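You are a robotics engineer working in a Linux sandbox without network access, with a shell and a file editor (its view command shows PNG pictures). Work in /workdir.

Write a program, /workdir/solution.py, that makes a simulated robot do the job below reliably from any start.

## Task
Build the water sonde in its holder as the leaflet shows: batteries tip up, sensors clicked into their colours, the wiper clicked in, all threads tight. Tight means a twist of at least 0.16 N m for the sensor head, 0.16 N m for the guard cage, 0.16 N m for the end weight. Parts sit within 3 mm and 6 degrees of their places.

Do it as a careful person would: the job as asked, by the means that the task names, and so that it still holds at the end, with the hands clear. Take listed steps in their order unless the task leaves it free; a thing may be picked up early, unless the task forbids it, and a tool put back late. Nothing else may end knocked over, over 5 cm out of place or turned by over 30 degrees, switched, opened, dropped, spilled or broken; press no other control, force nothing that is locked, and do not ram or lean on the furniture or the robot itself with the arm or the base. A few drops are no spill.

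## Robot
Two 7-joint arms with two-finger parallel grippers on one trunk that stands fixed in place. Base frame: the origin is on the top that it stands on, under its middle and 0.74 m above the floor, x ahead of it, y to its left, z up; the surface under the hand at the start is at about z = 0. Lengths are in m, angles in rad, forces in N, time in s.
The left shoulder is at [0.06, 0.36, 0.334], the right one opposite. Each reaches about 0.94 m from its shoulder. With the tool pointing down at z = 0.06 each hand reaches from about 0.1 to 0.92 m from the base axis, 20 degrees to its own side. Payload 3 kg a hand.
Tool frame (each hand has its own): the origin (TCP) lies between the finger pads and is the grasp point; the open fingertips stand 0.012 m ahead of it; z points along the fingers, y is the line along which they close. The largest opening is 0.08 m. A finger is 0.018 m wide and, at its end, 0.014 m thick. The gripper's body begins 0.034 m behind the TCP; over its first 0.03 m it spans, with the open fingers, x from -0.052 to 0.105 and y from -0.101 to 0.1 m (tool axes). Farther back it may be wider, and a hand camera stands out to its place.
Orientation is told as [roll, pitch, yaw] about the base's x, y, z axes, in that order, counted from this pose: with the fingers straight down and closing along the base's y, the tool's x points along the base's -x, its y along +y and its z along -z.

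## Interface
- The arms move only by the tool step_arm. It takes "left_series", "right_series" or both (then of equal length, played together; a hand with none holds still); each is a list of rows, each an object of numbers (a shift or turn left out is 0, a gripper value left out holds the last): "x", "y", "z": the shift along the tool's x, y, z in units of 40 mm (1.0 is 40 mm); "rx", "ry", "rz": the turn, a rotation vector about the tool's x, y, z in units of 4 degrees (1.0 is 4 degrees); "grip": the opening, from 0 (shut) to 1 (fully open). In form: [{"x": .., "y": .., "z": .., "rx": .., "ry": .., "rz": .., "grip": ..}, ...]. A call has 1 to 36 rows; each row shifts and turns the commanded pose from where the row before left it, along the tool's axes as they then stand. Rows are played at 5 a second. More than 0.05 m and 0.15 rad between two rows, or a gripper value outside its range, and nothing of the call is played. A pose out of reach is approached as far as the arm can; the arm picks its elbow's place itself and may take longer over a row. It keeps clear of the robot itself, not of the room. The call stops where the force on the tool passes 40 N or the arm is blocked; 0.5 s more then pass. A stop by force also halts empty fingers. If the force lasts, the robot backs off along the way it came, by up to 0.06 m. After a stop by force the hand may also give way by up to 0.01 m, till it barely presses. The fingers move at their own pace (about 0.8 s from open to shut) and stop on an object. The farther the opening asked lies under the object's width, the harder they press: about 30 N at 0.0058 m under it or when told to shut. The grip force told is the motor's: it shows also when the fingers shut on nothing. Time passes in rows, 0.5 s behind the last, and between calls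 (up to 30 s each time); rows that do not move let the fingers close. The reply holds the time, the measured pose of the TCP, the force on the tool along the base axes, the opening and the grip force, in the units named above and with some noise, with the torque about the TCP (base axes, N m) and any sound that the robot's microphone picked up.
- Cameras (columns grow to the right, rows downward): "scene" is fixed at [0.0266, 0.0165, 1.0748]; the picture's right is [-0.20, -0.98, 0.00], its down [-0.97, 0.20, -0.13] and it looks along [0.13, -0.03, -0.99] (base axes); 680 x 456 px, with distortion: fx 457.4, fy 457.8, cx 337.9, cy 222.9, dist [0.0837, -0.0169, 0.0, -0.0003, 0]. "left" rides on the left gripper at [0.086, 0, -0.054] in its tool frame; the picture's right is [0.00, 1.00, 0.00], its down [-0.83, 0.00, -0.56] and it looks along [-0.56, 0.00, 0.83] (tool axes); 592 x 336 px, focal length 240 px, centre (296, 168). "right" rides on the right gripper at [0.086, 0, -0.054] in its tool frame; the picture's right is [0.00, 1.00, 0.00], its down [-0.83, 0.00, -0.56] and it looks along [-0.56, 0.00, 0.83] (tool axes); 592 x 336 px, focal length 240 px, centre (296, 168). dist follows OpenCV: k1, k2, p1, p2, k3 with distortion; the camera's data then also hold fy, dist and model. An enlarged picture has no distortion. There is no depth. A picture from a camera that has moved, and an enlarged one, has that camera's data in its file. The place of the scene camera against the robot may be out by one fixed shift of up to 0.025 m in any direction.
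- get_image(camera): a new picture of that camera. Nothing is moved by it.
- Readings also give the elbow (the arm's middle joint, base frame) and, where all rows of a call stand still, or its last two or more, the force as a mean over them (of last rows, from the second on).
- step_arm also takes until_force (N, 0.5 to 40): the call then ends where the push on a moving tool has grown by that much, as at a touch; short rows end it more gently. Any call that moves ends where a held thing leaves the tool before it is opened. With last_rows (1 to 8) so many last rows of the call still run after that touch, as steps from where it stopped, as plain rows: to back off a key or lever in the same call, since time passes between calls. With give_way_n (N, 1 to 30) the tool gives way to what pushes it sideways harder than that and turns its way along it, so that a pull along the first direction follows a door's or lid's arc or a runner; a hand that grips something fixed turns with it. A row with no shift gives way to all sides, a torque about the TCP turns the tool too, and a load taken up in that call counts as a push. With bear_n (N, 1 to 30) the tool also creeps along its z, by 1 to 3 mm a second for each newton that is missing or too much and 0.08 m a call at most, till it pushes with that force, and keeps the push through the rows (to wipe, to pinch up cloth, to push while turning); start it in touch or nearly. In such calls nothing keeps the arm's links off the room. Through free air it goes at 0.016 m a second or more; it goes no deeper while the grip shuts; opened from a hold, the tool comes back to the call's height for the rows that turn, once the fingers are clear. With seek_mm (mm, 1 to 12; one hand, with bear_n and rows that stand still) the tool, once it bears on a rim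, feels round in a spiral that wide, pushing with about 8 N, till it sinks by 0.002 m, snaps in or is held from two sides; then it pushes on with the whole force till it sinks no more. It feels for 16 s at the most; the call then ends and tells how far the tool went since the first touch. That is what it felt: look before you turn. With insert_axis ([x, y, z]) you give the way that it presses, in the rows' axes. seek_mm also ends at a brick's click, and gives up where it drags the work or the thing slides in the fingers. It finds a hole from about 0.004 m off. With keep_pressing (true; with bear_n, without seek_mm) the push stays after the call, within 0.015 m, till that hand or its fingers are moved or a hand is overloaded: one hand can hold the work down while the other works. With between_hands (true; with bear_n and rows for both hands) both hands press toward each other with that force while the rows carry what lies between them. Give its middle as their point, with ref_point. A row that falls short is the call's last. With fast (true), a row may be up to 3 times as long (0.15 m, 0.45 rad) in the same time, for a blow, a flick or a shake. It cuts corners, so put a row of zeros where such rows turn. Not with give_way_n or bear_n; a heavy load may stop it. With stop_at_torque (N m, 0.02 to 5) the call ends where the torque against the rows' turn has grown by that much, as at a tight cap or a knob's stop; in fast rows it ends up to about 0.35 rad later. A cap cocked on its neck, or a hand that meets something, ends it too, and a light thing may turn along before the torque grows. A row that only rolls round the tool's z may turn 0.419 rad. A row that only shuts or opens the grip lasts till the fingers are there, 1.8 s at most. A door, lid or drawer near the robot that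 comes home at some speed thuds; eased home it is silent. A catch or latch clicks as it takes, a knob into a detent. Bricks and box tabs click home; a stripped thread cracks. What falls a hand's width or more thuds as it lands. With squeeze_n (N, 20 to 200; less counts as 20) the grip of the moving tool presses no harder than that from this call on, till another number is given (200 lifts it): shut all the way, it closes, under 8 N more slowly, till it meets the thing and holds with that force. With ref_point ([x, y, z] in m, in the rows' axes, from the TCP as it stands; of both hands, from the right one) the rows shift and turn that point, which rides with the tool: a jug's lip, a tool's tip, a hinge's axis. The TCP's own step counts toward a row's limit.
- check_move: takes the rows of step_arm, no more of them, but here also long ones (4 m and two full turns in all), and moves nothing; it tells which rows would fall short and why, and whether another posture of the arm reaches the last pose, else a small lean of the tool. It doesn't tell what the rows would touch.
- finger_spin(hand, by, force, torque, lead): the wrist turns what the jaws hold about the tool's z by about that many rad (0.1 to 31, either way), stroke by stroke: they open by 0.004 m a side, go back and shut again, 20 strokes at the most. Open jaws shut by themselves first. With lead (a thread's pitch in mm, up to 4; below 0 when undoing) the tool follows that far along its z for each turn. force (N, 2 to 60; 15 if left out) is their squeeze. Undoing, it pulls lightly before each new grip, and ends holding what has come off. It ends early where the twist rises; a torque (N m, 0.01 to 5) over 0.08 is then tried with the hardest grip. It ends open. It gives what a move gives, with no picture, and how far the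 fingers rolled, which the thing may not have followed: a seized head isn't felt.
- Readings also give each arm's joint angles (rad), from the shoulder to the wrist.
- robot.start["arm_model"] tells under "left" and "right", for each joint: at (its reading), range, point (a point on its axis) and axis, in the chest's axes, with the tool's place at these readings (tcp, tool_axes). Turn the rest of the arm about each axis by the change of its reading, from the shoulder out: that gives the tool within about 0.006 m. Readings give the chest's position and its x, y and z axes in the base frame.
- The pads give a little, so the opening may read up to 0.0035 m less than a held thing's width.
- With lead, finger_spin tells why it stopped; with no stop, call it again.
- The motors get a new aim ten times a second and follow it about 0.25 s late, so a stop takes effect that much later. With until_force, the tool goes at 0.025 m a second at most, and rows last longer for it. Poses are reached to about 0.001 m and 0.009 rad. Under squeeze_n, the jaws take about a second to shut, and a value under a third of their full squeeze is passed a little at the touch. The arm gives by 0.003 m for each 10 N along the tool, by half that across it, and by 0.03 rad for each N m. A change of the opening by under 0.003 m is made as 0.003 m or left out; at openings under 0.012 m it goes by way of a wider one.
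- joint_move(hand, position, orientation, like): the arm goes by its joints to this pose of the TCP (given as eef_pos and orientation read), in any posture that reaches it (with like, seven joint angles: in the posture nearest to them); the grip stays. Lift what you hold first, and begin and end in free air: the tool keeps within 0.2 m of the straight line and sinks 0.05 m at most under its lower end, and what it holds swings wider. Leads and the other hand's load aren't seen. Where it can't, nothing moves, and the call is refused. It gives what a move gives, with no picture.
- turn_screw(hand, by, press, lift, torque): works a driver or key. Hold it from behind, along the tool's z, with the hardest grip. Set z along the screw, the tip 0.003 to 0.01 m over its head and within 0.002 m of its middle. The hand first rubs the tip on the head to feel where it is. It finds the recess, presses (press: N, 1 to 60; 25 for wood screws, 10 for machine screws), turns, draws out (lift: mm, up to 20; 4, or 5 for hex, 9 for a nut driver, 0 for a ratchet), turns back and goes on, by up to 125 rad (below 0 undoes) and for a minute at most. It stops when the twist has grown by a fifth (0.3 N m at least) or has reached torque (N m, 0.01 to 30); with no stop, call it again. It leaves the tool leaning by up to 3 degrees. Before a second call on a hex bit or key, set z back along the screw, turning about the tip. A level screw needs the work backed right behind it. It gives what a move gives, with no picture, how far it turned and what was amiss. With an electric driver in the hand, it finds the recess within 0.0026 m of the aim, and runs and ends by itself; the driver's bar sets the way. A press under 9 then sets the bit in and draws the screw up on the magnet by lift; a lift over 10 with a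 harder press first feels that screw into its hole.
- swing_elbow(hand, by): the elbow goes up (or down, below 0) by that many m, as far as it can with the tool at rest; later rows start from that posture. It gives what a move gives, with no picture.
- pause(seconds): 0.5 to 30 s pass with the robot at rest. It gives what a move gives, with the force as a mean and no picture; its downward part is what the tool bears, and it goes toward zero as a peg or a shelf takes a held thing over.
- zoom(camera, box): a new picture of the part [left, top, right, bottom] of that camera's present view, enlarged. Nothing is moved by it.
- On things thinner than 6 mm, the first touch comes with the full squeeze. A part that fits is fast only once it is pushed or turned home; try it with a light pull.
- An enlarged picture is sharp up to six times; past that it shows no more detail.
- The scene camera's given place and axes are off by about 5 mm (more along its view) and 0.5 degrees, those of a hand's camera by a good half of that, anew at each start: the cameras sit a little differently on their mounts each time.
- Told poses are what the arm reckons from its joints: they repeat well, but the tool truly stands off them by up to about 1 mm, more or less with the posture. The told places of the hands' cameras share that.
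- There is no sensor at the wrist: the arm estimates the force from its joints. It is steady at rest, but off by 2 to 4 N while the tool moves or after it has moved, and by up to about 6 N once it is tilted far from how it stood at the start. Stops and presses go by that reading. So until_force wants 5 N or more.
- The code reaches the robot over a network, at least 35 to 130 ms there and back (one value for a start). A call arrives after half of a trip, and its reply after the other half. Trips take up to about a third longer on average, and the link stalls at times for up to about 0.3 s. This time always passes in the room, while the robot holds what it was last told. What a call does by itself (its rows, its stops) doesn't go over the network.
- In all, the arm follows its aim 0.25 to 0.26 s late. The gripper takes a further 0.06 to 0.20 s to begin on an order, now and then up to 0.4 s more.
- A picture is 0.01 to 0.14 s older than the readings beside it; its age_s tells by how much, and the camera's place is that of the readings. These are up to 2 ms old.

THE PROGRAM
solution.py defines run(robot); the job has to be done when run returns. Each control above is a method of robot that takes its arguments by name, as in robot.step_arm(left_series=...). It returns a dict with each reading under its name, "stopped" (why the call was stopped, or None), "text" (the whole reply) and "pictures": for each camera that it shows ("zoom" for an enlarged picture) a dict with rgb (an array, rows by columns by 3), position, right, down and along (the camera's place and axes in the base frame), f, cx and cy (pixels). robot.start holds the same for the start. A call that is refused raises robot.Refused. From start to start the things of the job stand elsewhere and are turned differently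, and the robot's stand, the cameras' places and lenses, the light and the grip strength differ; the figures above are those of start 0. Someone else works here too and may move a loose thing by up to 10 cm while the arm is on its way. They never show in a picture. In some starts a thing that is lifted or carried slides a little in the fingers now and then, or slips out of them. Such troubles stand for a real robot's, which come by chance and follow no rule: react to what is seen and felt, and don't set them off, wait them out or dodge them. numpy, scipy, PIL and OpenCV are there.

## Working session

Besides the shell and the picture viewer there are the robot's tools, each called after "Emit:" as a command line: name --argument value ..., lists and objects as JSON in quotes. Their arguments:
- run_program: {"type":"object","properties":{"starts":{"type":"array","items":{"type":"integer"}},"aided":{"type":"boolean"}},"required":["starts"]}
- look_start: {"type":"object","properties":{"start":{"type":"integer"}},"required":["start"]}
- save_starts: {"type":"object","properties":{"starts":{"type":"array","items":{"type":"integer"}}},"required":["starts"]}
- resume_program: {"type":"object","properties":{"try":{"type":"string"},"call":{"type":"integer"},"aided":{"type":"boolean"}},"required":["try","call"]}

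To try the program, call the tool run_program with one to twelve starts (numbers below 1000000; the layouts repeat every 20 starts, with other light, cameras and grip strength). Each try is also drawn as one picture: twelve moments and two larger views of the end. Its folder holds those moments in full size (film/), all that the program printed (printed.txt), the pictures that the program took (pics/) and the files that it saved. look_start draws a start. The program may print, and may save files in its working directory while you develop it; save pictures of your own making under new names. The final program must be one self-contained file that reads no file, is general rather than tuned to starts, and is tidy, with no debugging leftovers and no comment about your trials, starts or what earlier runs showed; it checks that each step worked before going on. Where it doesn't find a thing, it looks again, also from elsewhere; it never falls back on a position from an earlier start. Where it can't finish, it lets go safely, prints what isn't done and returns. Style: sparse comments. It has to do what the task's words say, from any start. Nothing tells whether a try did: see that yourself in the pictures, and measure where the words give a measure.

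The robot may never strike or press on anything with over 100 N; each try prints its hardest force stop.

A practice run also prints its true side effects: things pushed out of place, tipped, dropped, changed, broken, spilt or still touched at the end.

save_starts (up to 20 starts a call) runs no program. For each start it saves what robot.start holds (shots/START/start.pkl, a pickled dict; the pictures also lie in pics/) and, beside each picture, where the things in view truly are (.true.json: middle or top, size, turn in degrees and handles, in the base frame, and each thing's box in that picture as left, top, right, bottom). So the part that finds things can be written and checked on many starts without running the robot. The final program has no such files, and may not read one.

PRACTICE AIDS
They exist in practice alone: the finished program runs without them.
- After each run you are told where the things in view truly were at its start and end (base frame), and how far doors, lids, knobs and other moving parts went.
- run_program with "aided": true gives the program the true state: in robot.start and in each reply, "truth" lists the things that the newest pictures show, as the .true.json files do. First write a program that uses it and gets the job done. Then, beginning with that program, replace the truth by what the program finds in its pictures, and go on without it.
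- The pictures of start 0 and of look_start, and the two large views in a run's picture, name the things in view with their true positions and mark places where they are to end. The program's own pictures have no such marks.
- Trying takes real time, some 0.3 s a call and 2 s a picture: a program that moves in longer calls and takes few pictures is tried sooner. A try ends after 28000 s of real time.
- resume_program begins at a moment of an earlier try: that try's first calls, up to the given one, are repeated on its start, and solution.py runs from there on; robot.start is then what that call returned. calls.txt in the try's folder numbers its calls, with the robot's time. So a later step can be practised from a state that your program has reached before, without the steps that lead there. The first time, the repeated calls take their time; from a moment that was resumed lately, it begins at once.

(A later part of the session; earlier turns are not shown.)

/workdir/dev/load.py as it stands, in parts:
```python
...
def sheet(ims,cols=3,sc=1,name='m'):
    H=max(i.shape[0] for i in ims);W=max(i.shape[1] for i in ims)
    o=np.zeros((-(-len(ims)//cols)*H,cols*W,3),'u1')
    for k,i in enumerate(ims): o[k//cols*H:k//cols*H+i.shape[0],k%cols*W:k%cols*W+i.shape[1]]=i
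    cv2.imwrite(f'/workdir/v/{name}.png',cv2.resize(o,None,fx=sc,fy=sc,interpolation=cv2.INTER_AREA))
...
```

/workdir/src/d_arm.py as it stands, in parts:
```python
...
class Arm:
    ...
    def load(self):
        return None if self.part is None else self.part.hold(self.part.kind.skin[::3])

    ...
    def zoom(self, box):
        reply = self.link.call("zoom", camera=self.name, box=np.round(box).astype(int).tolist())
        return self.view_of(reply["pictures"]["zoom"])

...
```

```bash
cd /workdir && cat src/d_arm.py
```

```text
# ---------------------------------------------------------------- the arms' geometry

class Chain:
    """Kinematics of one arm, for many postures at once."""

    def __init__(self, model, chest):
        self.at = np.array(model["at"])
        self.low, self.high = np.array(model["range"]).T
        self.points, self.axes = np.array(model["point"]) + chest, unit(np.array(model["axis"]))
        self.tcp = np.array(model["tcp"]) + chest
        self.tool = Rotation.from_matrix(np.array(model["tool_axes"]).T).as_matrix()
        self.crosses = np.array([np.cross(np.eye(3), axis) for axis in self.axes])
        self.shoulder = self.points[0]

    def forward(self, q):
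        """The tool's place and axes, and each joint's point and axis."""
        change = np.atleast_2d(q) - self.at
        r, shift = np.eye(3)[None], np.zeros((len(change), 3))
        points, axes = np.empty((2, len(change), 7, 3))
        for j, cross in enumerate(self.crosses):
            points[:, j], axes[:, j] = r @ self.points[j] + shift, r @ self.axes[j]
            t = change[:, j, None, None]
            r = r @ (np.eye(3) + np.sin(t) * cross + (1 - np.cos(t)) * (cross @ cross))
            shift = points[:, j] - r @ self.points[j]
        return r @ self.tcp + shift, r @ self.tool, points, axes

    def pose(self, q):
        p, r, _, _ = self.forward(q)
        return Pose(p[0], r[0])

    def solve(self, poses, q, rounds=8, wrap=False):
        """Postures near q for these poses, and which of them are sound."""
        goal_p, goal_r = np.array([pose.p for pose in poses]), np.array([pose.r for pose in poses])
        q = np.array(np.broadcast_to(q, (len(poses), 7)))
        low, high = self.low + 0.02, self.high - 0.02
        for _ in range(rounds):
            p, r, points, axes = self.forward(q)
            error = np.hstack([goal_p - p, 0.4 * rotvec(goal_r @ r.transpose(0, 2, 1))])
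            rates = np.concatenate([np.cross(axes, p[:, None] - points), 0.4 * axes], 2)
            step = (rates @ np.linalg.solve(rates.transpose(0, 2, 1) @ rates + 1e-4 * np.eye(6), error[..., None]))[..., 0]
            q += step / np.maximum(abs(step).max(1, keepdims=True) / 0.5, 1)
            q[:, :6] = np.clip(q[:, :6], low[:6], high[:6])
        if wrap:
            middle = (low[6] + high[6]) / 2
            q[:, 6] = (q[:, 6] - middle + np.pi) % (2 * np.pi) - np.pi + middle
        return q, (np.linalg.norm(error, axis=1) < 1e-3) & (self.room(q) > 0.06)

    def room(self, q):
        return np.minimum(q - self.low, self.high - q).min(-1)

    def postures(self, poses, swivels=(0.0, 0.7, -0.7, 1.4, -1.4)):
        """Sound postures for the poses with the elbow in several places, and the index of each one's pose."""
        index = np.repeat(np.arange(len(poses)), len(swivels))
        swivel = np.tile(swivels, len(poses))
        wrist = np.array([pose(-0.2 * Z) for pose in poses])[index] - self.shoulder
        q = np.tile([0.0, 0.3, 0.0, 2.2, 0.0, 0.7, 0.0], (len(index), 1))
        q[:, 0], q[:, 2] = np.arctan2(wrist[:, 1], wrist[:, 0]) * self.axes[0, 2] - 0.8 * swivel, swivel
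        _, r, _, axes = self.forward(q)
        goal = np.array([pose.r[:, 1] for pose in poses])[index]
        q[:, 6] = np.arctan2((np.cross(r[:, :, 1], goal) * axes[:, 6]).sum(1), (r[:, :, 1] * goal).sum(1))
        q, sound = self.solve([poses[k] for k in index], q, 14, wrap=True)
        return q[sound], index[sound]

    def strain(self, q):
        """A cost for awkward postures."""
        return 0.25 * abs(q[..., 2]) + 0.15 * abs(q[..., 4]) + 4 * np.maximum(0.3 - self.room(q), 0)

    def balls(self, q):
        """The tool's place and axes, and the centres of the balls that enclose the links."""
        p, r, points, axes = self.forward(q)
        upper, elbow, wrist, last, along = points[:, 2], points[:, 3], points[:, 4], points[:, 6], r[:, :, 2]
        fore = axes[:, 4] * np.sign(((wrist - elbow) * axes[:, 4]).sum(1, keepdims=True))
        centres = [points[:, 0] + (upper - points[:, 0]) * t for t in (0.4, 0.6, 0.8)]
        centres += [elbow + axes[:, 3] * t for t in (-0.06, 0, 0.06)]
        centres += [wrist - fore * t for t in (0.31, 0.25, 0.19)]
        centres += [wrist - fore * t + axes[:, 5] * s for t in (0.13, 0.07) for s in (-0.06, 0, 0.06)]
        centres += [wrist + axes[:, 5] * s for s in (-0.065, 0, 0.065)]
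        centres += [last - along * t for t in (0.15, 0.11, 0.07, 0.035)]
        return p, r, np.stack(centres, 1)


BALL_RADII = np.array([72] * 3 + [68] * 3 + [66] * 3 + [48] * 6 + [58] * 3 + [52, 52, 50, 50]) * MM
FOREARM = 9
HAND_BODY = [Box((-32, -102, -150), (32, 102, -34), "any"), Box((-53, -22, -80), (0, 22, -34), "any"),
             Box((0, -25, -110), (106, 25, -34), "any")]
POST = [Drum(0, 45, 51, "any"), Drum(45, 90, 42, "any"), Box((-90, -29, 88), (77, 29, 110), "any"),
        Drum(110, 780, 15, "any"), Box((-20, -50, 690), (50, 50, 780), "any")]
ARM_BASE = [Drum(0, 150, 78, "any"), Box((-160, -100, 0), (0, 100, 140), "any"), Drum(150, 250, 70, "any")]


def hand_solids(opening):
    half = opening / 2 / MM
    fingers = [Box((-9, s * half, -8), (9, s * (half + 14), 12), "any") for s in (-1, 1)]
    fingers += [Box((-10, s * (half + 3), -26), (10, s * (half + 25), -8), "any") for s in (-1, 1)]
    return fingers + [Box((-12, -half - 30, -34), (12, half + 30, -26), "any")] + HAND_BODY


def skin_of(solids, step):
    return np.vstack([solid.skin(step) for solid in solids])


def ball_skins(centres, radii):
    k = np.arange(60) + 0.5
    z = 1 - k / 30
    sphere = np.stack([np.sqrt(1 - z * z) * np.cos(2.4 * k), np.sqrt(1 - z * z) * np.sin(2.4 * k), z], 1)
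    return centres[:, None] + np.reshape(radii, (-1, 1, 1)) * sphere


def hand_slack(p, r, opening, points):
    """For each tool pose, the least room between the hand and the points, beyond what each piece must keep."""
    solids = hand_solids(opening)
    centres, halves = (np.float32([getattr(s, name) for s in solids]) for name in ("centre", "half"))
    keep = np.array([0.001] * 4 + [0.003] + [0.006] * len(HAND_BODY))
    slack = np.full(len(p), 0.06)
    for at in range(0, len(p), 12):
        here = slice(at, at + 12)
        near = points[((points > p[here].min(0) - 0.19) & (points < p[here].max(0) + 0.19)).all(1)]
        if len(near):
            local = np.float32(r[here].transpose(0, 2, 1) @ (near[None] - p[here, None]).transpose(0, 2, 1))
            for centre, half, margin in zip(centres, halves, keep):
                out = np.maximum(abs(local - centre[:, None]) - half[:, None], 0)
                slack[here] = np.minimum(slack[here], np.sqrt((out * out).sum(1).min(1)) - margin)
    return slack


class Obstacles:
    """What one arm has to keep clear of, as points."""

    def __init__(self, chain, points):
        base = np.vstack([skin_of(ARM_BASE, 0.02), Drum(260, 400, 100, "any").skin(0.02)]) + chain.shoulder * [1, 1, 0]
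        self.chain, self.points = chain, np.vstack([points, base])
        self.others, self.all = cKDTree(points), cKDTree(self.points)

    def slack(self, q, opening, load=None, floor=0.0):
        """For each posture, the room to spare; below 0 it is too close. The load is in the tool's frame."""
        p, r, balls = self.chain.balls(q)
        gaps = np.hstack([self.others.query(balls[:, :FOREARM], distance_upper_bound=0.15)[0],
                          self.all.query(balls[:, FOREARM:], distance_upper_bound=0.15)[0]])
        slack = (np.minimum(gaps, balls[:, :, 2]) - BALL_RADII).min(1) - 0.008
        low = skin_of(hand_solids(opening), 1.0)
        if load is not None:
            carried = p[:, None] + load @ r.transpose(0, 2, 1)
            slack = np.minimum(slack, self.all.query(carried, distance_upper_bound=0.07)[0].min(1) - 0.005)
            low = np.vstack([low, load])
        heights = (p[:, 2, None] + r[:, 2] @ low.T).min(1) - floor
        slack = np.minimum(slack, np.where(heights < 0, heights, np.inf))
        live = slack > -0.005
        slack[live] = np.minimum(slack[live], hand_slack(p[live], r[live], opening, self.points))
        return slack

    def follow(self, q, ways, opening, load=None):
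        """Takes each posture through its way, a list of poses. Returns the last postures and the least slacks."""
        slack, q = np.full(len(q), np.inf), np.array(q)
        for poses in zip(*ways):
            live = np.flatnonzero(slack > 0)
            if len(live):
                q[live], sound = self.chain.solve([poses[k] for k in live], q[live], 5)
                slack[live] = np.minimum(slack[live], np.where(sound, self.slack(q[live], opening, load), -1))
        return q, slack

    def route(self, start, goal, opening, load, banned=()):
        """Postures from start to goal between which the joints can move evenly, or None."""
        chain = self.chain
        nodes = [start, goal]
        for q in (start, goal, (start + goal) / 2):
            pose = chain.pose(q)
            raised, sound = chain.solve([pose.moved(Z * rise) for rise in (0.05, 0.12, 0.22)], q, 10)
            nodes += list(raised[sound])
        for first, roll in itertools.product(np.linspace(start[0], goal[0], 4), (start[6], goal[6])):
            nodes += [np.array([first, lean, 0, bend, 0, np.pi - lean - bend, roll]) for lean, bend in ((-0.55, 2.45), (-0.1, 2.0))]
        nodes = np.array(nodes)
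        ends = chain.forward(nodes[:2])[0]
        solid = np.vstack([skin_of(hand_solids(opening), 1.0)] + ([] if load is None else [load]))
        floor = min([0.09] + [chain.pose(q)(solid)[:, 2].min() - 0.012 for q in (start, goal)])
        end_slacks = self.slack(nodes[:2], opening, load)

        def passable(a, b, growth):
            t = np.linspace(0, 1, 3 + int((abs(b - a) * [14, 14, 10, 12, 6, 6, 4]).max() * 1.6))[:, None]
            q = a + (b - a) * t
            p = chain.forward(q)[0]
            if np.linalg.norm(p - p[0] - (p[-1] - p[0]) * t, axis=1).max() > 0.17 or p[:, 2].min() < p[[0, -1], 2].min() - 0.04:
                return False
            need = np.minimum((end_slacks + growth * np.linalg.norm(p[:, None] - ends, axis=2)).min(1), 0.025) - 0.003
            return all((self.slack(q[k::3], opening, load, floor) >= need[k::3]).all() for k in (1, 2, 0))

        for growth in (0.15, 0.0):
            costs = abs(nodes[:, None] - nodes).max(2) + 0.7
            for (a, b), (i, j) in itertools.product(banned, itertools.permutations(range(len(nodes)), 2)):
                if max(abs(nodes[i] - a).max(), abs(nodes[j] - b).max()) < 0.1:
                    costs[i, j] = np.inf
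            checked = set()
            for _ in range(70):
                total, before = dijkstra(costs, indices=0, return_predecessors=True)
                if not np.isfinite(total[1]):
                    break
                way = [1]
                while way[0] != 0:
                    way.insert(0, before[way[0]])
                for leg in zip(way, way[1:]):
                    if leg not in checked and not passable(nodes[leg[0]], nodes[leg[1]], growth):
                        costs[leg] = np.inf
                        break
                    checked.add(leg)
                else:
                    return list(nodes[way[1:]])
        return None


# ---------------------------------------------------------------- driving an arm

class Slipped(Trouble):
    """The held part is gone."""


class Refused(Trouble):
    """The robot would not make a move."""


class Arm:
    def __init__(self, link, name):
        self.link, self.name = link, name
        self.chain = Chain(link.model[name], np.array(link.readings["chest position"]))
        self.aim = self.pose
        self.mount = Pose(np.zeros(3))
        self.calibrated = False
        self.part = None

    def reading(self, what):
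        return np.array(self.link.readings[f"{self.name}_{what}"], float)

    @property
    def pose(self):
        return Pose(self.reading("eef_pos"), Rotation.from_euler("xyz", self.reading("orientation")).as_matrix() @ DOWN)

    @property
    def q(self):
        return self.reading("joint angles")

    @property
    def width(self):
        return float(self.reading("width"))

    @property
    def load(self):
        return None if self.part is None else self.part.hold(self.part.kind.skin[::3])

    def skin(self, q=None, opening=None):
        """Points on the arm, the hand and what it holds."""
        p, r, balls = self.chain.balls(self.q if q is None else q)
        axis = self.chain.forward(self.q if q is None else q)[3][0, 1]
        centres = np.vstack([balls[0], self.chain.shoulder + np.outer([-0.06, 0, 0.06], axis)])
        solids = hand_solids(self.width if opening is None else opening)
        hand = [skin_of(solids[:5], 0.005), skin_of(solids[5:], 0.012)] + ([] if self.part is None else [self.load])
        return np.vstack([ball_skins(centres, np.append(BALL_RADII, [0.07] * 3)).reshape(-1, 3),
                          skin_of(ARM_BASE, 0.02) + self.chain.shoulder * [1, 1, 0], Pose(p[0], r[0])(np.vstack(hand))])

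    def command(self, control, aim, **arguments):
        """Runs a control that moves this arm and keeps track of the commanded pose."""
        reply = self.link.call(control, **arguments)
        pose = self.pose
        free = norm(self.reading("force")) < 7
        astray = free and (norm(pose.p - aim.p) > 0.003 or norm(rotvec(pose.r.T @ aim.r)) > 0.03)
        self.aim = pose if reply["stopped"] or "bear_n" in arguments or astray else aim
        if self.part is not None and ("left the tool" in (reply["stopped"] or "") or self.width < 0.004):
            raise Slipped(f"the {self.part.name} left the {self.name} hand")
        return reply

    def rows(self, rows, aim=None, **options):
        return self.command("step_arm", aim or self.aim, **{self.name + "_series": rows}, **options)

    def move(self, goal, step=0.02, rest=0, **options):
        """Goes straight to a pose. Returns the last reply."""
        whole = rotvec(self.aim.r.T @ goal.r)
        count = max(1, int(np.ceil(max(norm(goal.p - self.aim.p) / step, norm(whole) / 0.12))))
        shift, spin = (goal.p - self.aim.p) / count, turn(whole / count)
        for done in range(0, count, 33):
            aim, rows = self.aim, []
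            for _ in range(min(33, count - done)):
                row = np.append(shift @ aim.r / 0.04, np.degrees(whole / count) / 4)
                rows.append(dict(zip(("x", "y", "z", "rx", "ry", "rz"), row.tolist())))
                aim = Pose(aim.p + shift, aim.r @ spin)
            reply = self.rows(rows + [{"x": 0.0}] * rest, aim, **options)
            if reply["stopped"]:
                break
        return reply

    def go(self, goal, step=0.02, **options):
        """Goes straight to a pose through free air."""
        for _ in range(2):
            reply = self.move(goal, step, **options)
            if norm(self.pose.p - goal.p) < 0.004:
                return
            if norm(self.reading("force")) > 8:
                break
        raise Trouble(f"the {self.name} hand did not get there: {reply['stopped'] or 'out of reach'}")

    def settle(self, goal):
        """Trims the place to a fraction of a millimetre."""
        for _ in range(3):
            error = goal.p - self.pose.p
            if norm(error - goal.axis * (error @ goal.axis)) < 0.0004 and norm(error) < 0.001:
                break
            self.move(self.aim.moved(0.8 * error))

    def grip(self, opening, **options):
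        return self.rows([{"grip": float(np.clip(opening / 0.08, 0, 1))}, {"x": 0.0}], **options)

    def swing_to(self, q):
        goal = self.chain.pose(q)
        reply = self.command("joint_move", goal, hand=self.name, position=goal.p.tolist(), like=q.tolist(),
                             orientation=Rotation.from_matrix(goal.r @ DOWN).as_euler("xyz").tolist())
        if norm(self.pose.p - goal.p) > 0.01:
            raise Trouble(f"the {self.name} arm was stopped: {reply['stopped']}")

    def look(self, points):
        """A picture from the hand's camera, enlarged round these points."""
        whole = self.link.hand_view(self.name, self.pose)
        pixels = np.clip(whole.project(points), 0, whole.size)
        low, high = pixels.min(0) - 8, pixels.max(0) + 8
        half = whole.size / 2 * np.clip(((high - low) / whole.size).max(), 0.2, 1)
        middle = np.clip((low + high) / 2, half, whole.size - half)
        return self.zoom(np.append(middle - half, middle + half))

    def zoom(self, box):
        reply = self.link.call("zoom", camera=self.name, box=np.round(box).astype(int).tolist())
        return self.view_of(reply["pictures"]["zoom"])

    def view_of(self, picture):
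        view = View.of(picture)
        view.eye = view.eye @ self.mount
        fingers = hand_solids(self.width)[:5]
        view.screens.append((fingers, self.pose))
        for solid in fingers[:4]:
            view.hide(self.pose(solid.skin(1.0)), 0.002)
        return view


class Link:
    """The robot's controls and its latest readings."""

    def __init__(self, robot):
        self.robot, self.readings = robot, robot.start
        self.model = robot.start["arm_model"]
        self.cameras = {name: View.of(robot.start["pictures"][name]) for name in HANDS}
        self.arms = [Arm(self, name) for name in HANDS]
        self.mounts = {arm.name: arm.pose.inverse() @ self.cameras[arm.name].eye for arm in self.arms}

    def call(self, control, **arguments):
        try:
            reply = getattr(self.robot, control)(**arguments)
        except self.robot.Refused as refusal:
            raise Refused(str(refusal)) from None
        if "left_eef_pos" in reply:
            self.readings = reply
        return reply

    def hand_view(self, name, pose):
        """The geometry of a hand camera's view with the tool at that pose."""
        first = self.cameras[name]
        return View(first.rgb, pose @ self.mounts[name], first.f, first.centre)
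```

```bash
cd /workdir && cat src/e_world.py src/f_bench.py; cat solution.py; cat dev/load.py dev/fake.py dev/t2.py dev/t4.py
```

```text
# ---------------------------------------------------------------- the things on the table

TABLE_MIDDLE, TABLE_HALF = np.array([0.42, 0.0]), np.array([0.41, 0.68])
FOUND, SURE = 0.5, 0.62


@dataclass(eq=False)
class Thing:
    name: str
    kind: Kind
    pose: Pose = None        # None while it is not found
    hold: Pose = None        # its pose in the tool's frame while a hand has it
    built: bool = False
    upset: bool = False      # it may have fallen over

    @property
    def middle(self):
        return self.pose(self.kind.middle)

    @property
    def skin(self):
        return self.pose(self.kind.skin)


def spins(kind, period):
    count = max(1, int(np.ceil(period * kind.size / (2 * kind.step))))
    return [turn(Z * period * k / count) for k in range(count)]


def standing(kind, floor=0.0, end=1):
    r = np.eye(3) if end > 0 else turn(X * np.pi)
    return [Pose(Z * (floor + (end < 0) * kind.length), spin @ r) for spin in spins(kind, kind.period)]


def lying(kind, floor=0.0):
    if not kind.lying:
        return []
    low, high = np.array(kind.lying) * MM
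    r = turn(X * np.arccos((high - low) / kind.length))
    return [Pose(Z * (floor + low), spin @ r) for spin in spins(kind, 2 * np.pi)]


def cued(view, kind, places, height):
    """The places round which the kind's cue colour shows."""
    cue = np.uint8(view.odds[LOOKS[kind.cue]].reshape(view.hidden.shape) > 128) & (1 - view.hidden)
    apart = cv2.distanceTransform(1 - cv2.morphologyEx(cue, cv2.MORPH_OPEN, np.ones((3, 3), np.uint8)), cv2.DIST_L2, 3)
    spots = places * [1, 1, 0] + Z * height
    depth = view.eye.local(spots)[:, 2]
    return places[(apart.ravel()[view.cells(spots)[:, 0]] * depth / view.f < 0.7 * kind.size) & (depth > 0.03)
                  & (abs(view.project(spots) - view.size / 2) < view.size / 2).all(1)]


def find_leaflet(views):
    """The leaflet's face, by the line that it draws on the mat with its foot and its flanks."""
    front = np.outer(np.linspace(-0.2, 0.2, 20), Y)
    flanks = np.array([[0, y, z] for y in (-0.21, 0.21) for z in np.linspace(0.01, 0.1, 8)]) @ LEAFLET_LEAN.T
    rim, outward = np.vstack([front, flanks]), np.vstack([np.tile(-X, (20, 1)), np.sign(flanks) * Y * 2])
    mats = [np.where(view.hidden.ravel(), np.nan, view.odds[LOOKS["mat"]] / np.float32(255)) for view in views]
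    pose, score = upright(np.append(TABLE_MIDDLE, 0)), 0.0
    for reach, step, yaws in ((0.55, 0.014, np.arange(-0.36, 0.37, 0.06)), (0.024, 0.004, np.arange(-0.06, 0.061, 0.015))):
        places, fits = grid_round(pose.p, reach, step), []
        for r in (turn(Z * yaw) @ pose.r for yaw in yaws):
            steps = [mat[view.cells(places, (rim + step * outward) @ r.T)] - mat[view.cells(places, (rim - step * outward) @ r.T)]
                     for view, mat in zip(views, mats)]
            scores = np.nan_to_num(np.fmax.reduce(steps)).mean(1)
            fits.append((scores.max(), Pose(places[scores.argmax()], r)))
        score, pose = max(fits, key=lambda fit: fit[0])
    return score, Pose(pose.p, pose.r @ LEAFLET_LEAN)


class World:
    """What is known of the table."""

    def __init__(self):
        self.leaflet, self.holder = Thing("leaflet", LEAFLET), Thing("holder", HOLDER)
        self.blocks = [Thing("block", BLOCKS[1]) for _ in range(2)]
        self.housing, self.capsule = Thing("battery housing", HOUSING), Thing("drying capsule", CAPSULE)
        self.batteries = [Thing("battery", BATTERY) for _ in CELL_HOLES]
        self.head = Thing("sensor head", HEAD)
        self.sensors = [Thing(colour + " sensor", kind) for colour, kind in zip(SENSOR_COLOURS, SENSORS)]
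        self.wiper, self.cage, self.weight = Thing("wiper", WIPER), Thing("guard cage", CAGE), Thing("end weight", WEIGHT)
        self.parts = [self.housing, self.capsule, *self.batteries, self.head, *self.sensors, self.wiper, self.cage, self.weight]
        self.things = [self.leaflet, self.holder, *self.blocks, self.head, self.housing, self.cage, self.weight,
                       self.capsule, *self.batteries, self.wiper, *self.sensors]
        self.strangers = np.zeros((0, 3))

    def placed(self, but=()):
        return [t for t in self.things if t.pose is not None and t.hold is None and t not in but]

    def lost(self):
        return [t for t in self.things if t.pose is None and t.hold is None]

    def block_under(self, point):
        return next((b for b in self.blocks if b.pose is not None and self.covers(b, point[None])[0]), None)

    @staticmethod
    def covers(support, places):
        return (abs(support.pose.local(places))[:, :2] < support.kind.bodies[0].half[:2]).all(1)

    def hide(self, view, things):
        for thing in things:
            if thing not in self.blocks:
                view.hide(thing.skin[::2], 0.002)

    def find(self, view, thing, middle, reach, anyhow=True):
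        """The best fit (score, pose) of a thing within reach of a point: resting as it usually does, or anyhow."""
        kind = thing.kind
        places = grid_round(middle * [1, 1, 0], reach, kind.step)
        places = places[(abs(places[:, :2] - TABLE_MIDDLE) < TABLE_HALF).all(1)]
        rests = []
        for block in (b for b in self.blocks if b.pose is not None and b is not thing):
            over, top = self.covers(block, places), block.kind.length
            if kind is CAPSULE or kind in SENSORS:
                rests.append((standing(kind, HOLE_FLOOR), places[over], top))
            if kind.lying and kind.size < 0.06:
                rests.append((lying(kind, top), places[over], top))
            places = places[~over]
        rests += [(standing(kind, 0.0, end), places, -1) for end in kind.stands] + [(lying(kind), places, -1)]
        fits = [(0.0, None)]
        for poses, places, cut in rests:
            if poses and len(places) and (anyhow or self.usual(kind, poses[0], cut)):
                places = cued(view, kind, places, poses[0](kind.middle)[2])
                fits += search(view, kind, poses, places, kind.step, cut) if len(places) else []
        return max(fits, key=lambda fit: fit[0])

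    @staticmethod
    def usual(kind, pose, cut):
        return abs(pose.axis[2]) < 0.5 and cut < 0 if kind in (WIPER, CAGE) else pose.axis[2] > 0.5

    def spot(self, views, things):
        """Looks over whole views for these things."""
        for thing in things:
            thing.pose = None
        for view in views:
            self.hide(view, self.placed())
        for thing in (t for t in self.things if t in things):
            if thing is self.leaflet:
                score, pose = find_leaflet(views)
            else:
                for anyhow in [True] if thing.upset else [False, True]:
                    score, pose = max((self.find(view, thing, view.eye.p, 0.7, anyhow) for view in views), key=lambda fit: fit[0])
                    if score > SURE:
                        break
            thing.score = score
            if score > FOUND:
                thing.pose = pose
                for view in views:
                    self.hide(view, [thing])
                if thing is self.capsule and (block := self.block_under(thing.middle)):
                    block.kind = BLOCKS[0]

    def points(self, but=()):
        """Points on all that stands on the table, and on the wall behind it."""
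        if self.leaflet.pose is None:
            return Box((400, -600, 0), (900, 600, 280), "any").skin(0.03)
        foot = upright(self.leaflet.pose.p, self.leaflet.pose.yaw)
        back = foot(Pose([0.193, 0, 0], LEAFLET_LEAN.T)(LEAFLET.skin[::4]))
        wall = Box((0, -900, 0), (0, 900, 900), "any").skin(0.03) + X * (foot.p[0] + 0.24)
        return np.vstack([back, wall, self.strangers] + [thing.skin for thing in self.placed(but)])


# ---------------------------------------------------------------- moving about and looking

PARK = np.array([-1.3, -0.55, 0.0, 2.4, 0.0, 1.29, -0.8])
POST_SKIN = skin_of(POST, 0.01)
OPEN = 0.08
# Places of a hand's camera for a view of the table: x, y toward the hand's own side, z, and the hand's yaw.
LOOKOUTS = [(0.3, 0.27, 0.65, 0.0), (0.45, 0.05, 0.55, np.pi), (0.35, 0.52, 0.55, 0.0), (0.45, 0.35, 0.55, np.pi / 2)]
TILES = [(left, top, left + 240, top + 136) for left in (58, 294) for top in (0, 132)]


def viewpoint(point, yaw, height):
    """A pose with the fingers down at that height, from which the hand's camera has the point well in view."""
    pose = from_above([point[0], point[1], height], yaw)
    return pose.moved(pose.r[:, 0] * (0.53 * (height + 0.054 - point[2]) - 0.086))


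def fit_mount(world, views):
    """The holder's pose, and the error that these views of it share."""
    fits = [(view, *world.find(view, world.holder, world.holder.middle, 0.03)) for view in views]
    fits = [(view, pose) for view, score, pose in fits if score > FOUND]
    if len(fits) < 3:
        raise Trouble("the holder was not seen from enough sides")
    rates = np.vstack([np.hstack([np.eye(2), -view.eye.r[:2]]) for view, _ in fits])
    solution = np.linalg.lstsq(rates, np.hstack([pose.p[:2] for _, pose in fits]), rcond=0.05)[0]
    shift = Pose(solution[2:])
    for view in views:
        view.eye = view.eye @ shift
    pose = Pose(np.append(solution[:2], 0), fits[0][1].r)
    pose, share, mount = fit_edges(views, HOLDER, pose, [3, 3, 0, 0, 0, 3], reach=4, mount_slack=[4] * 3 + [0.6] * 3)
    if share < 0.4:
        raise Trouble("the views of the holder disagree")
    return pose, shift @ mount


class Bench:
    """The two arms at the table."""

    def __init__(self, robot):
        self.link, self.world = Link(robot), World()
        self.arms = self.link.arms

    def other(self, arm):
        return self.arms[1 - self.arms.index(arm)]

    def obstacles(self, arm, other_q=None, but=()):
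        return Obstacles(arm.chain, np.vstack([POST_SKIN, self.other(arm).skin(other_q), self.world.points(but)]))

    def travel(self, arm, q):
        """Takes the arm to a posture, round whatever is in the way."""
        banned = []
        while len(banned) < 6:
            way = self.obstacles(arm).route(arm.q, q, arm.width, arm.load, banned)
            if way is None:
                break
            try:
                for step in way:
                    leg = arm.q, step
                    arm.swing_to(step)
                self.link.call("pause", seconds=0.5)
                return
            except Refused:
                banned.append(leg)
        raise Trouble(f"the {arm.name} arm finds no way")

    def park(self, arm):
        if norm(arm.pose.p - arm.chain.pose(PARK).p) > 0.03:
            self.travel(arm, PARK)

    def visit(self, arm, poses):
        """Goes to the handiest of these poses in free air. Returns whether one could be reached."""
        q, _ = arm.chain.postures(poses)
        if len(q):
            q = q[self.obstacles(arm).slack(q, arm.width, arm.load) > 0.015]
        if len(q):
            self.travel(arm, q[(arm.chain.strain(q) + 0.2 * abs(q - arm.q).max(1)).argmin()])
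        return len(q) > 0

    def overview(self, arm, lookout):
        """A view of the table from a lookout, or None."""
        x, y, z, yaw = lookout
        eye = np.array([x, y * np.sign(arm.chain.shoulder[1]), z])
        axes = [from_above(eye, yaw + aside).r @ turn(Y * np.radians(20)) for aside in (0.0, 0.15, -0.15)]
        if not self.visit(arm, [Pose(eye - r @ self.link.mounts[arm.name].p, r) for r in axes]):
            return None
        view = table_view([arm.zoom(box) for box in TILES])
        for solid in POST[:3]:
            view.hide(solid.skin(1.0))
        for each in self.arms:
            view.hide(ARM_BASE[0].skin(1.0) + each.chain.shoulder * [1, 1, 0])
        return view

    def calibrate(self, arm):
        """Finds how the hand's camera sits on its mount, from views of the holder on all sides."""
        holder, views = self.world.holder, []
        for yaw, height in ((-np.pi, 0.24), (-np.pi, 0.14), (-np.pi / 2, 0.14), (0, 0.14), (0, 0.24), (np.pi / 2, 0.24)):
            if self.visit(arm, [viewpoint(holder.middle, yaw + aside, height) for aside in (0, 0.3, -0.3)]):
                views.append(arm.look(holder.skin))
                views[-1].screens += [(t.kind.bodies, t.pose) for t in self.world.placed([holder])]
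        holder.pose, mount = fit_mount(self.world, views)
        arm.mount = arm.mount @ mount
exec(open('/workdir/dev/load.py').read())
def run(robot):
    B=Bench(robot); L=B.link; log=[]; call=L.call
    def spy(c,**a):
        r=call(c,**a)
        if c=='zoom': log.append((a['camera'],dict(r['pictures']['zoom']),{k:v for k,v in L.readings.items() if k not in('pictures','truth')},r.get('truth')))
        return r
    L.call=spy
    for a in B.arms: a.go(a.pose.moved(Z*(0.42-a.pose.p[2])),0.04)
    V=[B.overview(a,LOOKOUTS[0]) for a in B.arms]; t=time.process_time()
    W=B.world; W.spot(V,[W.leaflet,W.holder]); print('cpu',round(time.process_time()-t,1),W.holder.pose.p*1e3)
    try:
      for a in B.arms:
        B.park(B.other(a))
        try: B.calibrate(a)
        except Trouble as e: print(e)
        print(a.name,len(log),W.holder.pose.p*1e3,a.mount.p*1e3,np.degrees(rotvec(a.mount.r)))
    finally: pickle.dump((log,L.model),open('data.pkl','wb'))
import pickle,time,glob,sys
for f in sorted(glob.glob('/workdir/src/[a-z]_*.py')): exec(compile(open(f).read(),f,'exec'))
np.set_printoptions(precision=2,suppress=True,linewidth=160)
def sheet(ims,cols=3,sc=1,name='m'):
    H=max(i.shape[0] for i in ims);W=max(i.shape[1] for i in ims)
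    o=np.zeros((-(-len(ims)//cols)*H,cols*W,3),'u1')
    for k,i in enumerate(ims): o[k//cols*H:k//cols*H+i.shape[0],k%cols*W:k%cols*W+i.shape[1]]=i
    cv2.imwrite(f'/workdir/v/{name}.png',cv2.resize(o,None,fx=sc,fy=sc,interpolation=cv2.INTER_AREA))
def draw(im,view,kind,pose,col=(0,0,255),r=12):
    pts,_=outline(view,kind,pose)
    for p in view.project(pose(pts)): cv2.circle(im,tuple((p*16).astype(int).tolist()),r,col,-1,cv2.LINE_AA,4)
def classes(v):
    cols=np.array([(90,140,90),(0,0,0),(220,220,220),(255,60,0),(0,255,0),(0,0,255),(0,255,255),(0,140,255)])
    return ((v.odds[:-1].T/255.)@cols).reshape(*v.rgb.shape).astype('u1')
# kinematic stand-in for the robot: no physics, grey pictures
import pickle,numpy as np
class Fake:
    class Refused(Exception): pass
    def __init__(s,n,G):
        s.G=G; s.start=pickle.load(open(f'/workdir/shots/{n}/start.pkl','rb')); s.rd={k:v for k,v in s.start.items() if k!='pictures'}
        s.ch={h:G['Chain'](s.start['arm_model'][h],np.array(s.start['chest position'])) for h in ('left','right')}; s.t=0; s.n=0
        for h in s.ch: s.set(h,np.array(s.rd[h+'_joint angles']))
    def set(s,h,q):
        G=s.G; P=s.ch[h].pose(q); s.rd[h+'_joint angles']=list(q); s.rd[h+'_eef_pos']=list(P.p); s.rd[h+'_orientation']=list(G['Rotation'].from_matrix(P.r@G['DOWN']).as_euler('xyz'))
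    def rep(s): s.n+=1; return dict(s.rd,stopped=None,text='',heard=None)
    def pause(s,seconds): s.t+=seconds; return s.rep()
    def joint_move(s,hand,position,orientation,like):
        s.t+=.9+abs(np.array(like)-s.rd[hand+'_joint angles']).max()/.7; s.set(hand,np.array(like)); return s.rep()
    def step_arm(s,**a):
        G=s.G
        for h in s.ch:
            for r in a.get(h+'_series',[]):
                q=np.array(s.rd[h+'_joint angles']); P=s.ch[h].pose(q); s.t+=.2
                P=P@G['Pose'](np.array([r.get(k,0) for k in 'xyz'])*.04,G['turn'](np.radians(4)*np.array([r.get('r'+k,0) for k in 'xyz'])))
                s.set(h,s.ch[h].solve([P],q)[0][0])
                if 'grip' in r: s.rd[h+'_width']=r['grip']*.08
        s.t+=.5; return s.rep()
    def zoom(s,camera,box):
        G=s.G; P=s.ch[camera].pose(np.array(s.rd[camera+'_joint angles']))@G['Pose']([.086,0,-.054],np.array([[0,1,0],[-.83,0,-.56],[-.56,0,.83]]).T); k=592/(box[2]-box[0])
        return {'pictures':{'zoom':dict(rgb=np.full((336,592,3),(90,140,100),'u1'),position=P.p,right=P.r[:,0],down=P.r[:,1],along=P.r[:,2],f=240*k,cx=(296-box[0])*k,cy=(168-box[1])*k)}}
exec(open('dev/load.py').read())
def truth(d):
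    out={}
    for t in d['tiles']:
        for x in t['truth']: out[(x['name'],tuple(np.round(x['centre'],3)))]=x
    return list(out.values())
KN={'battery housing':HOUSING,'green battery':BATTERY,'drying capsule':CAPSULE,'sensor head':HEAD,'acidity sensor':SENSORS[0],'conductivity sensor':SENSORS[1],'oxygen sensor':SENSORS[2],'turbidity sensor':SENSORS[3],'wiper':WIPER,'guard cage':CAGE,'end weight':WEIGHT,'leaflet':LEAFLET,'cell block':BLOCKS[0],'holder':HOLDER}
if __name__=='__main__':
  for n in sys.argv[1:]:
    d=pickle.load(open(f'data/{n}.pkl','rb')); T=truth(d)
    v=table_view([View.of(t) for t in d['tiles']]); im=v.rgb[...,::-1].copy()
    st=dict(d['start']); st['pictures']={'left':d['hand'][1],'right':d['hand'][5],'scene':d['full']}
    class R: start=st
    L=Link(R); L.readings=d['last']
    for a in L.arms:
        _,_,b=a.chain.balls(a.q)
        for s in ball_skins(np.vstack([b[0],a.chain.shoulder]),np.append(BALL_RADII,.085)): v.hide(s)
        for s in ARM_BASE[:2]: v.hide(s.skin(1.)+a.chain.shoulder*[1,1,0])
    for s in POST: v.hide(s.skin(1.))
    print('start',n)
    for name,k in KN.items():
        t=time.time()
        P=lying(k) if k in (WIPER,CAGE) else standing(k,0.005 if k in SENSORS+[CAPSULE] else 0)
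        if k is LEAFLET: P=[Pose(0*Z,turn(Z*y)@turn(Y*LEAFLET_LEAN)) for y in np.arange(-.3,.31,.1)]
        g=grid_round(np.array([.35,0,0]),.8,k.step); g=g[(g[:,0]>.05)&(g[:,0]<.72)&(abs(g[:,1])<.68)]
        g=cued(v,k,g,P[0](k.middle)[2])
        F=search(v,k,P,g,k.step,0.026 if k in SENSORS+[CAPSULE] else -1,5 if k is BATTERY else 3)
        tr=np.array([x['centre'] for x in T if x['name']==name]+[[9,9,9]])
        o=[]
        for s,p in F:
            e=p(k.middle)-tr; e=e[np.linalg.norm(e,axis=1).argmin()]
            o.append(f'{s:.2f}'+(f'({e[0]*1e3:.0f},{e[1]*1e3:.0f})' if norm(e[:2])<.06 else f'@{p(k.middle)[0]:.2f},{p(k.middle)[1]:.2f}'))
        if F: draw(im,v,k,F[0][1])
        print(f'  {name[:12]:12} {k.step*1e3:.0f} {len(P):3} {len(g):5} {time.time()-t:.1f}s',*o)
        if k is LEAFLET or 0: pass
    im[v.hidden>0]//=2
    cv2.imwrite('v/m.png',im)
exec(open('dev/t2.py').read().split("if __name__")[0])
def setup(n):
    log,model=pickle.load(open(f'data/h{n}.pkl','rb'))
    st=pickle.load(open(f'shots/{int(n)%20}/start.pkl','rb'))
    class R: start=st
    B=Bench(R); T={}
    for e in log:
        for x in e[3] or []: T[(x['name'],tuple(x['centre']))]=x
    def view(k):
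        B.link.readings=log[k][2]; return B.arms[HANDS.index(log[k][0])].view_of(log[k][1])
    def mosaic(k):
        v=table_view([view(k+i) for i in range(4)])
        for s in POST[:3]: v.hide(s.skin(1.))
        for a in B.arms: v.hide(ARM_BASE[0].skin(1.)+a.chain.shoulder*[1,1,0])
        return v
    return B,log,list(T.values()),view,mosaic
if __name__=='__main__':
  ims=[]
  for n in sys.argv[1:]:
    B,log,T,view,mosaic=setup(n); V=[mosaic(0),mosaic(4)]; I=[v.rgb[...,::-1].copy() for v in V]
    W=B.world; t=time.time(); W.spot(V,W.things); o=[]
    for th in W.things:
        if th.pose is None: o.append(f'{th.name} LOST {th.score:.2f}'); continue
        for im,v in zip(I,V): draw(im,v,th.kind,th.pose,r=20 if th is W.leaflet else 12)
        tr=np.array([x['centre'] for x in T if KN.get(x['name']) is th.kind]+[[9,9,9]])
        e=th.middle-tr; e=e[np.linalg.norm(e,axis=1).argmin()]
        o.append(f'{th.name[:4]} {th.score:.2f}'+(f'({e[0]*1e3:.0f},{e[1]*1e3:.0f},{e[2]*1e3:.0f})' if norm(e)<1 else ''))
    print('start',n,f'{time.time()-t:.1f}s',*o)
    ims+=I
  sheet(ims[-4:],2,0.7)
```

View /workdir/runs/003_start0/pics/005_zoom.png

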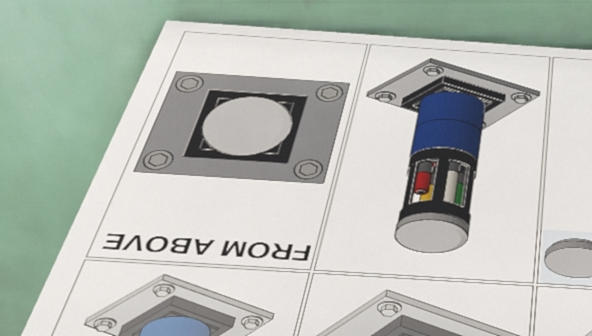

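```bash
cd /workdir && ls runs/003_start0/pics/ && python3 -c "
import cv2,numpy as np,glob
F=sorted(glob.glob('runs/003_start0/pics/*zoom.png'))
I=[cv2.rotate(cv2.imread(f),cv2.ROTATE_180) for f in F]
print(F)
while len(I)%2: I.append(I[0]*0)
cv2.imwrite('v/m.png',np.vstack([np.hstack(I[i:i+2]) for i in range(0,len(I),2)]))
"
```

```text
000_left.json
000_left.png
000_right.json
000_right.png
000_scene.json
000_scene.png
001_zoom.json
001_zoom.png
002_zoom.json
002_zoom.png
003_zoom.json
003_zoom.png
004_zoom.json
004_zoom.png
005_zoom.json
005_zoom.png
006_zoom.json
006_zoom.png
007_zoom.json
007_zoom.png
008_zoom.json
008_zoom.png
009_zoom.json
009_zoom.png
010_zoom.json
010_zoom.png
['runs/003_start0/pics/001_zoom.png', 'runs/003_start0/pics/002_zoom.png', 'runs/003_start0/pics/003_zoom.png', 'runs/003_start0/pics/004_zoom.png', 'runs/003_start0/pics/005_zoom.png', 'runs/003_start0/pics/006_zoom.png', 'runs/003_start0/pics/007_zoom.png', 'runs/003_start0/pics/008_zoom.png', 'runs/003_start0/pics/009_zoom.png', 'runs/003_start0/pics/010_zoom.png']Traceback (most recent call last):
  File "<string>", line 7, in <module>
    cv2.imwrite('v/m.png',np.vstack([np.hstack(I[i:i+2]) for i in range(0,len(I),2)]))
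                          ~~~~~~~~~^^^^^^^^^^^^^^^^^^^^^^^^^^^^^^^^^^^^^^^^^^^^^^^^^^
    return _nx.concatenate(arrs, 0, dtype=dtype, casting=casting)
           ~~~~~~~~~~~~~~~^^^^^^^^^^^^^^^^^^^^^^^^^^^^^^^^^^^^^^^
ValueError: all the input array dimensions except for the concatenation axis must match exactly, but along dimension 1, the array at index 0 has size 1184 and the array at index 3 has size 1360
```

```bash
cd /workdir && python3 -c "
import cv2,numpy as np,glob
F=sorted(glob.glob('runs/003_start0/pics/*zoom.png'))[:6]
I=[cv2.resize(cv2.rotate(cv2.imread(f),cv2.ROTATE_180),(592,336)) for f in F]
cv2.imwrite('v/m.png',np.vstack([np.hstack(I[i:i+2]) for i in range(0,len(I),2)]))
"
```

```text
(no output)
```

View /workdir/v/m.png

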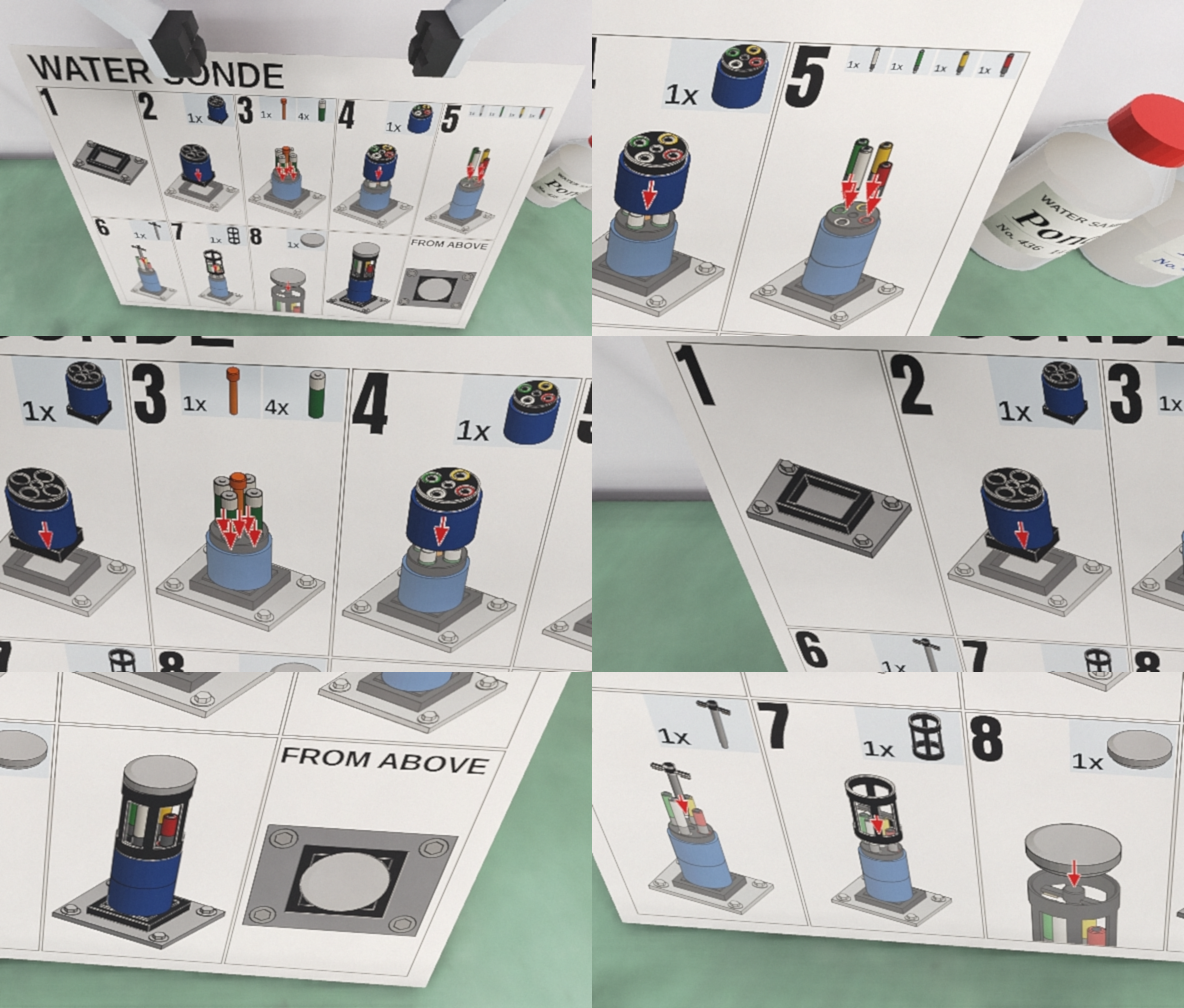

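```bash
cd /workdir && cat > dev/lay.py <<'E'
import json,glob,numpy as np
def layout(n):
    T={}
    for f in glob.glob(f'/workdir/shots/{n}/pics/*.true.json'):
        j=json.load(open(f)); j=j['things'] if isinstance(j,dict) and 'things' in j else j
        for x in j: T[(x['name'],tuple(np.round(x['centre'],3)))]=x
    return list(T.values())
if __name__=='__main__':
    for x in layout(0): print({k:v for k,v in x.items() if 'box' not in k})
    for n in range(20):
        T=layout(n); L=[x for x in T if x['name']=='leaflet'][0]; c=np.array(L['centre'])
        print(n,len(T),'leaf',np.round(c[:2],2),round(L['yaw']),[(x['name'][:7],*np.round((np.array(x['centre'])-c)[:2],2).tolist()) for x in T if x is not L and x['centre'][0]>c[0]-0.12])
E
python3 dev/lay.py | cut -c1-260
```

```text
{'name': 'battery housing', 'centre': [0.111, 0.22, 0.037], 'size': [0.058, 0.058, 0.074], 'yaw': -62.0, 'tilt': 0, 'foot_top_z': [0.0, 0.074]}
{'name': 'green battery', 'centre': [0.226, 0.195, 0.025], 'size': [0.014, 0.014, 0.05], 'yaw': -17.0, 'tilt': 0, 'foot_top_z': [0.0, 0.05]}
{'name': 'green battery', 'centre': [0.426, -0.026, 0.025], 'size': [0.014, 0.014, 0.05], 'yaw': -160.0, 'tilt': 0, 'foot_top_z': [0.0, 0.05]}
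{'name': 'green battery', 'centre': [0.451, 0.222, 0.025], 'size': [0.014, 0.014, 0.05], 'yaw': -110.0, 'tilt': 0, 'foot_top_z': [0.0, 0.05]}
{'name': 'green battery', 'centre': [0.374, 0.037, 0.025], 'size': [0.014, 0.014, 0.05], 'yaw': -11.0, 'tilt': 0, 'foot_top_z': [0.0, 0.05]}
{'name': 'drying capsule', 'centre': [0.266, 0.25, 0.036], 'size': [0.014, 0.014, 0.061], 'yaw': -89.0, 'tilt': 0, 'foot_top_z': [0.005, 0.066]}
{'name': 'sensor head', 'centre': [0.126, 0.12, 0.029], 'size': [0.058, 0.058, 0.058], 'yaw': -100.0, 'tilt': 0, 'foot_top_z': [0.0, 0.058]}
{'name': 'acidity sensor', 'centre': [0.345, -0.163, 0.032], 'size': [0.012, 0.012, 0.053], 'yaw': -118.0, 'tilt': 0, 'foot_top_z': [0.005, 0.058]}
{'name': 'conductivity sensor', 'centre': [0.373, -0.229, 0.036], 'size': [0.012, 0.012, 0.061], 'yaw': -118.0, 'tilt': 0, 'foot_top_z': [0.005, 0.066]}
{'name': 'oxygen sensor', 'centre': [0.324, -0.203, 0.04], 'size': [0.012, 0.012, 0.069], 'yaw': -118.0, 'tilt': 0, 'foot_top_z': [0.005, 0.074]}
{'name': 'turbidity sensor', 'centre': [0.394, -0.189, 0.044], 'size': [0.012, 0.012, 0.077], 'yaw': -118.0, 'tilt': 0, 'foot_top_z': [0.005, 0.082]}
{'name': 'wiper', 'centre': [0.2, -0.373, 0.006], 'size': [0.044, 0.014, 0.094], 'yaw': 138.0, 'tilt': 88, 'foot_top_z': [-0.002, 0.014]}
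{'name': 'guard cage', 'centre': [0.134, 0.018, 0.029], 'size': [0.058, 0.058, 0.098], 'yaw': 8.0, 'tilt': 90, 'foot_top_z': [0.0, 0.058]}
{'name': 'end weight', 'centre': [0.357, 0.116, 0.01], 'size': [0.058, 0.058, 0.02], 'yaw': -92.0, 'tilt': 0, 'foot_top_z': [0.0, 0.02]}
{'name': 'leaflet', 'centre': [0.584, -0.036, 0.133], 'size': [0.42, 0.193, 0.265], 'yaw': -93.0, 'tilt': 0, 'foot_top_z': [0.0, 0.265]}
{'name': 'cell block', 'centre': [0.265, 0.295, 0.012], 'size': [0.136, 0.096, 0.023], 'yaw': -89.0, 'tilt': 0, 'foot_top_z': [0.0, 0.023]}
0 16 leaf [ 0.58 -0.04] -93 []Traceback (most recent call last):
  File "/workdir/dev/lay.py", line 11, in <module>
    T=layout(n); L=[x for x in T if x['name']=='leaflet'][0]; c=np.array(L['centre'])
                   ~~~~~~~~~~~~~~~~~~~~~~~~~~~~~~~~~~~~~~^^^
IndexError: list index out of range
```

```bash
cd /workdir && python3 - <<'E'
exec(open('dev/load.py').read())
sheet([cv2.imread(f'shots/{n}/pics/000_scene.png')[40:400,20:660] for n in range(20)],4,0.55)
E
python3 - <<'E'
import sys; sys.path.insert(0,'/workdir/dev')
from lay import *
for n in range(20):
    T=layout(n); print(n,len(T),sorted(set(['holder','leaflet','cell block','wiper','guard cage','end weight','sensor head','battery housing','drying capsule'])-{x['name'] for x in T}),end='; ')
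E
```

```text
0 16 ['holder']; 1 16 ['cell block', 'holder', 'leaflet']; 2 16 ['cell block', 'holder']; 3 16 ['cell block', 'holder']; 4 16 ['holder']; 5 16 ['holder', 'leaflet']; 6 16 ['cell block', 'holder']; 7 16 ['holder']; 8 16 ['cell block', 'holder']; 9 16 ['cell block', 'holder']; 10 16 ['cell block', 'holder']; 11 16 ['holder']; 12 16 ['cell block', 'holder']; 13 16 ['cell block', 'holder']; 14 16 ['cell block', 'holder']; 15 16 ['cell block', 'holder']; 16 16 ['holder']; 17 16 ['holder']; 18 16 ['cell block', 'holder']; 19 16 ['cell block', 'holder']; 
```

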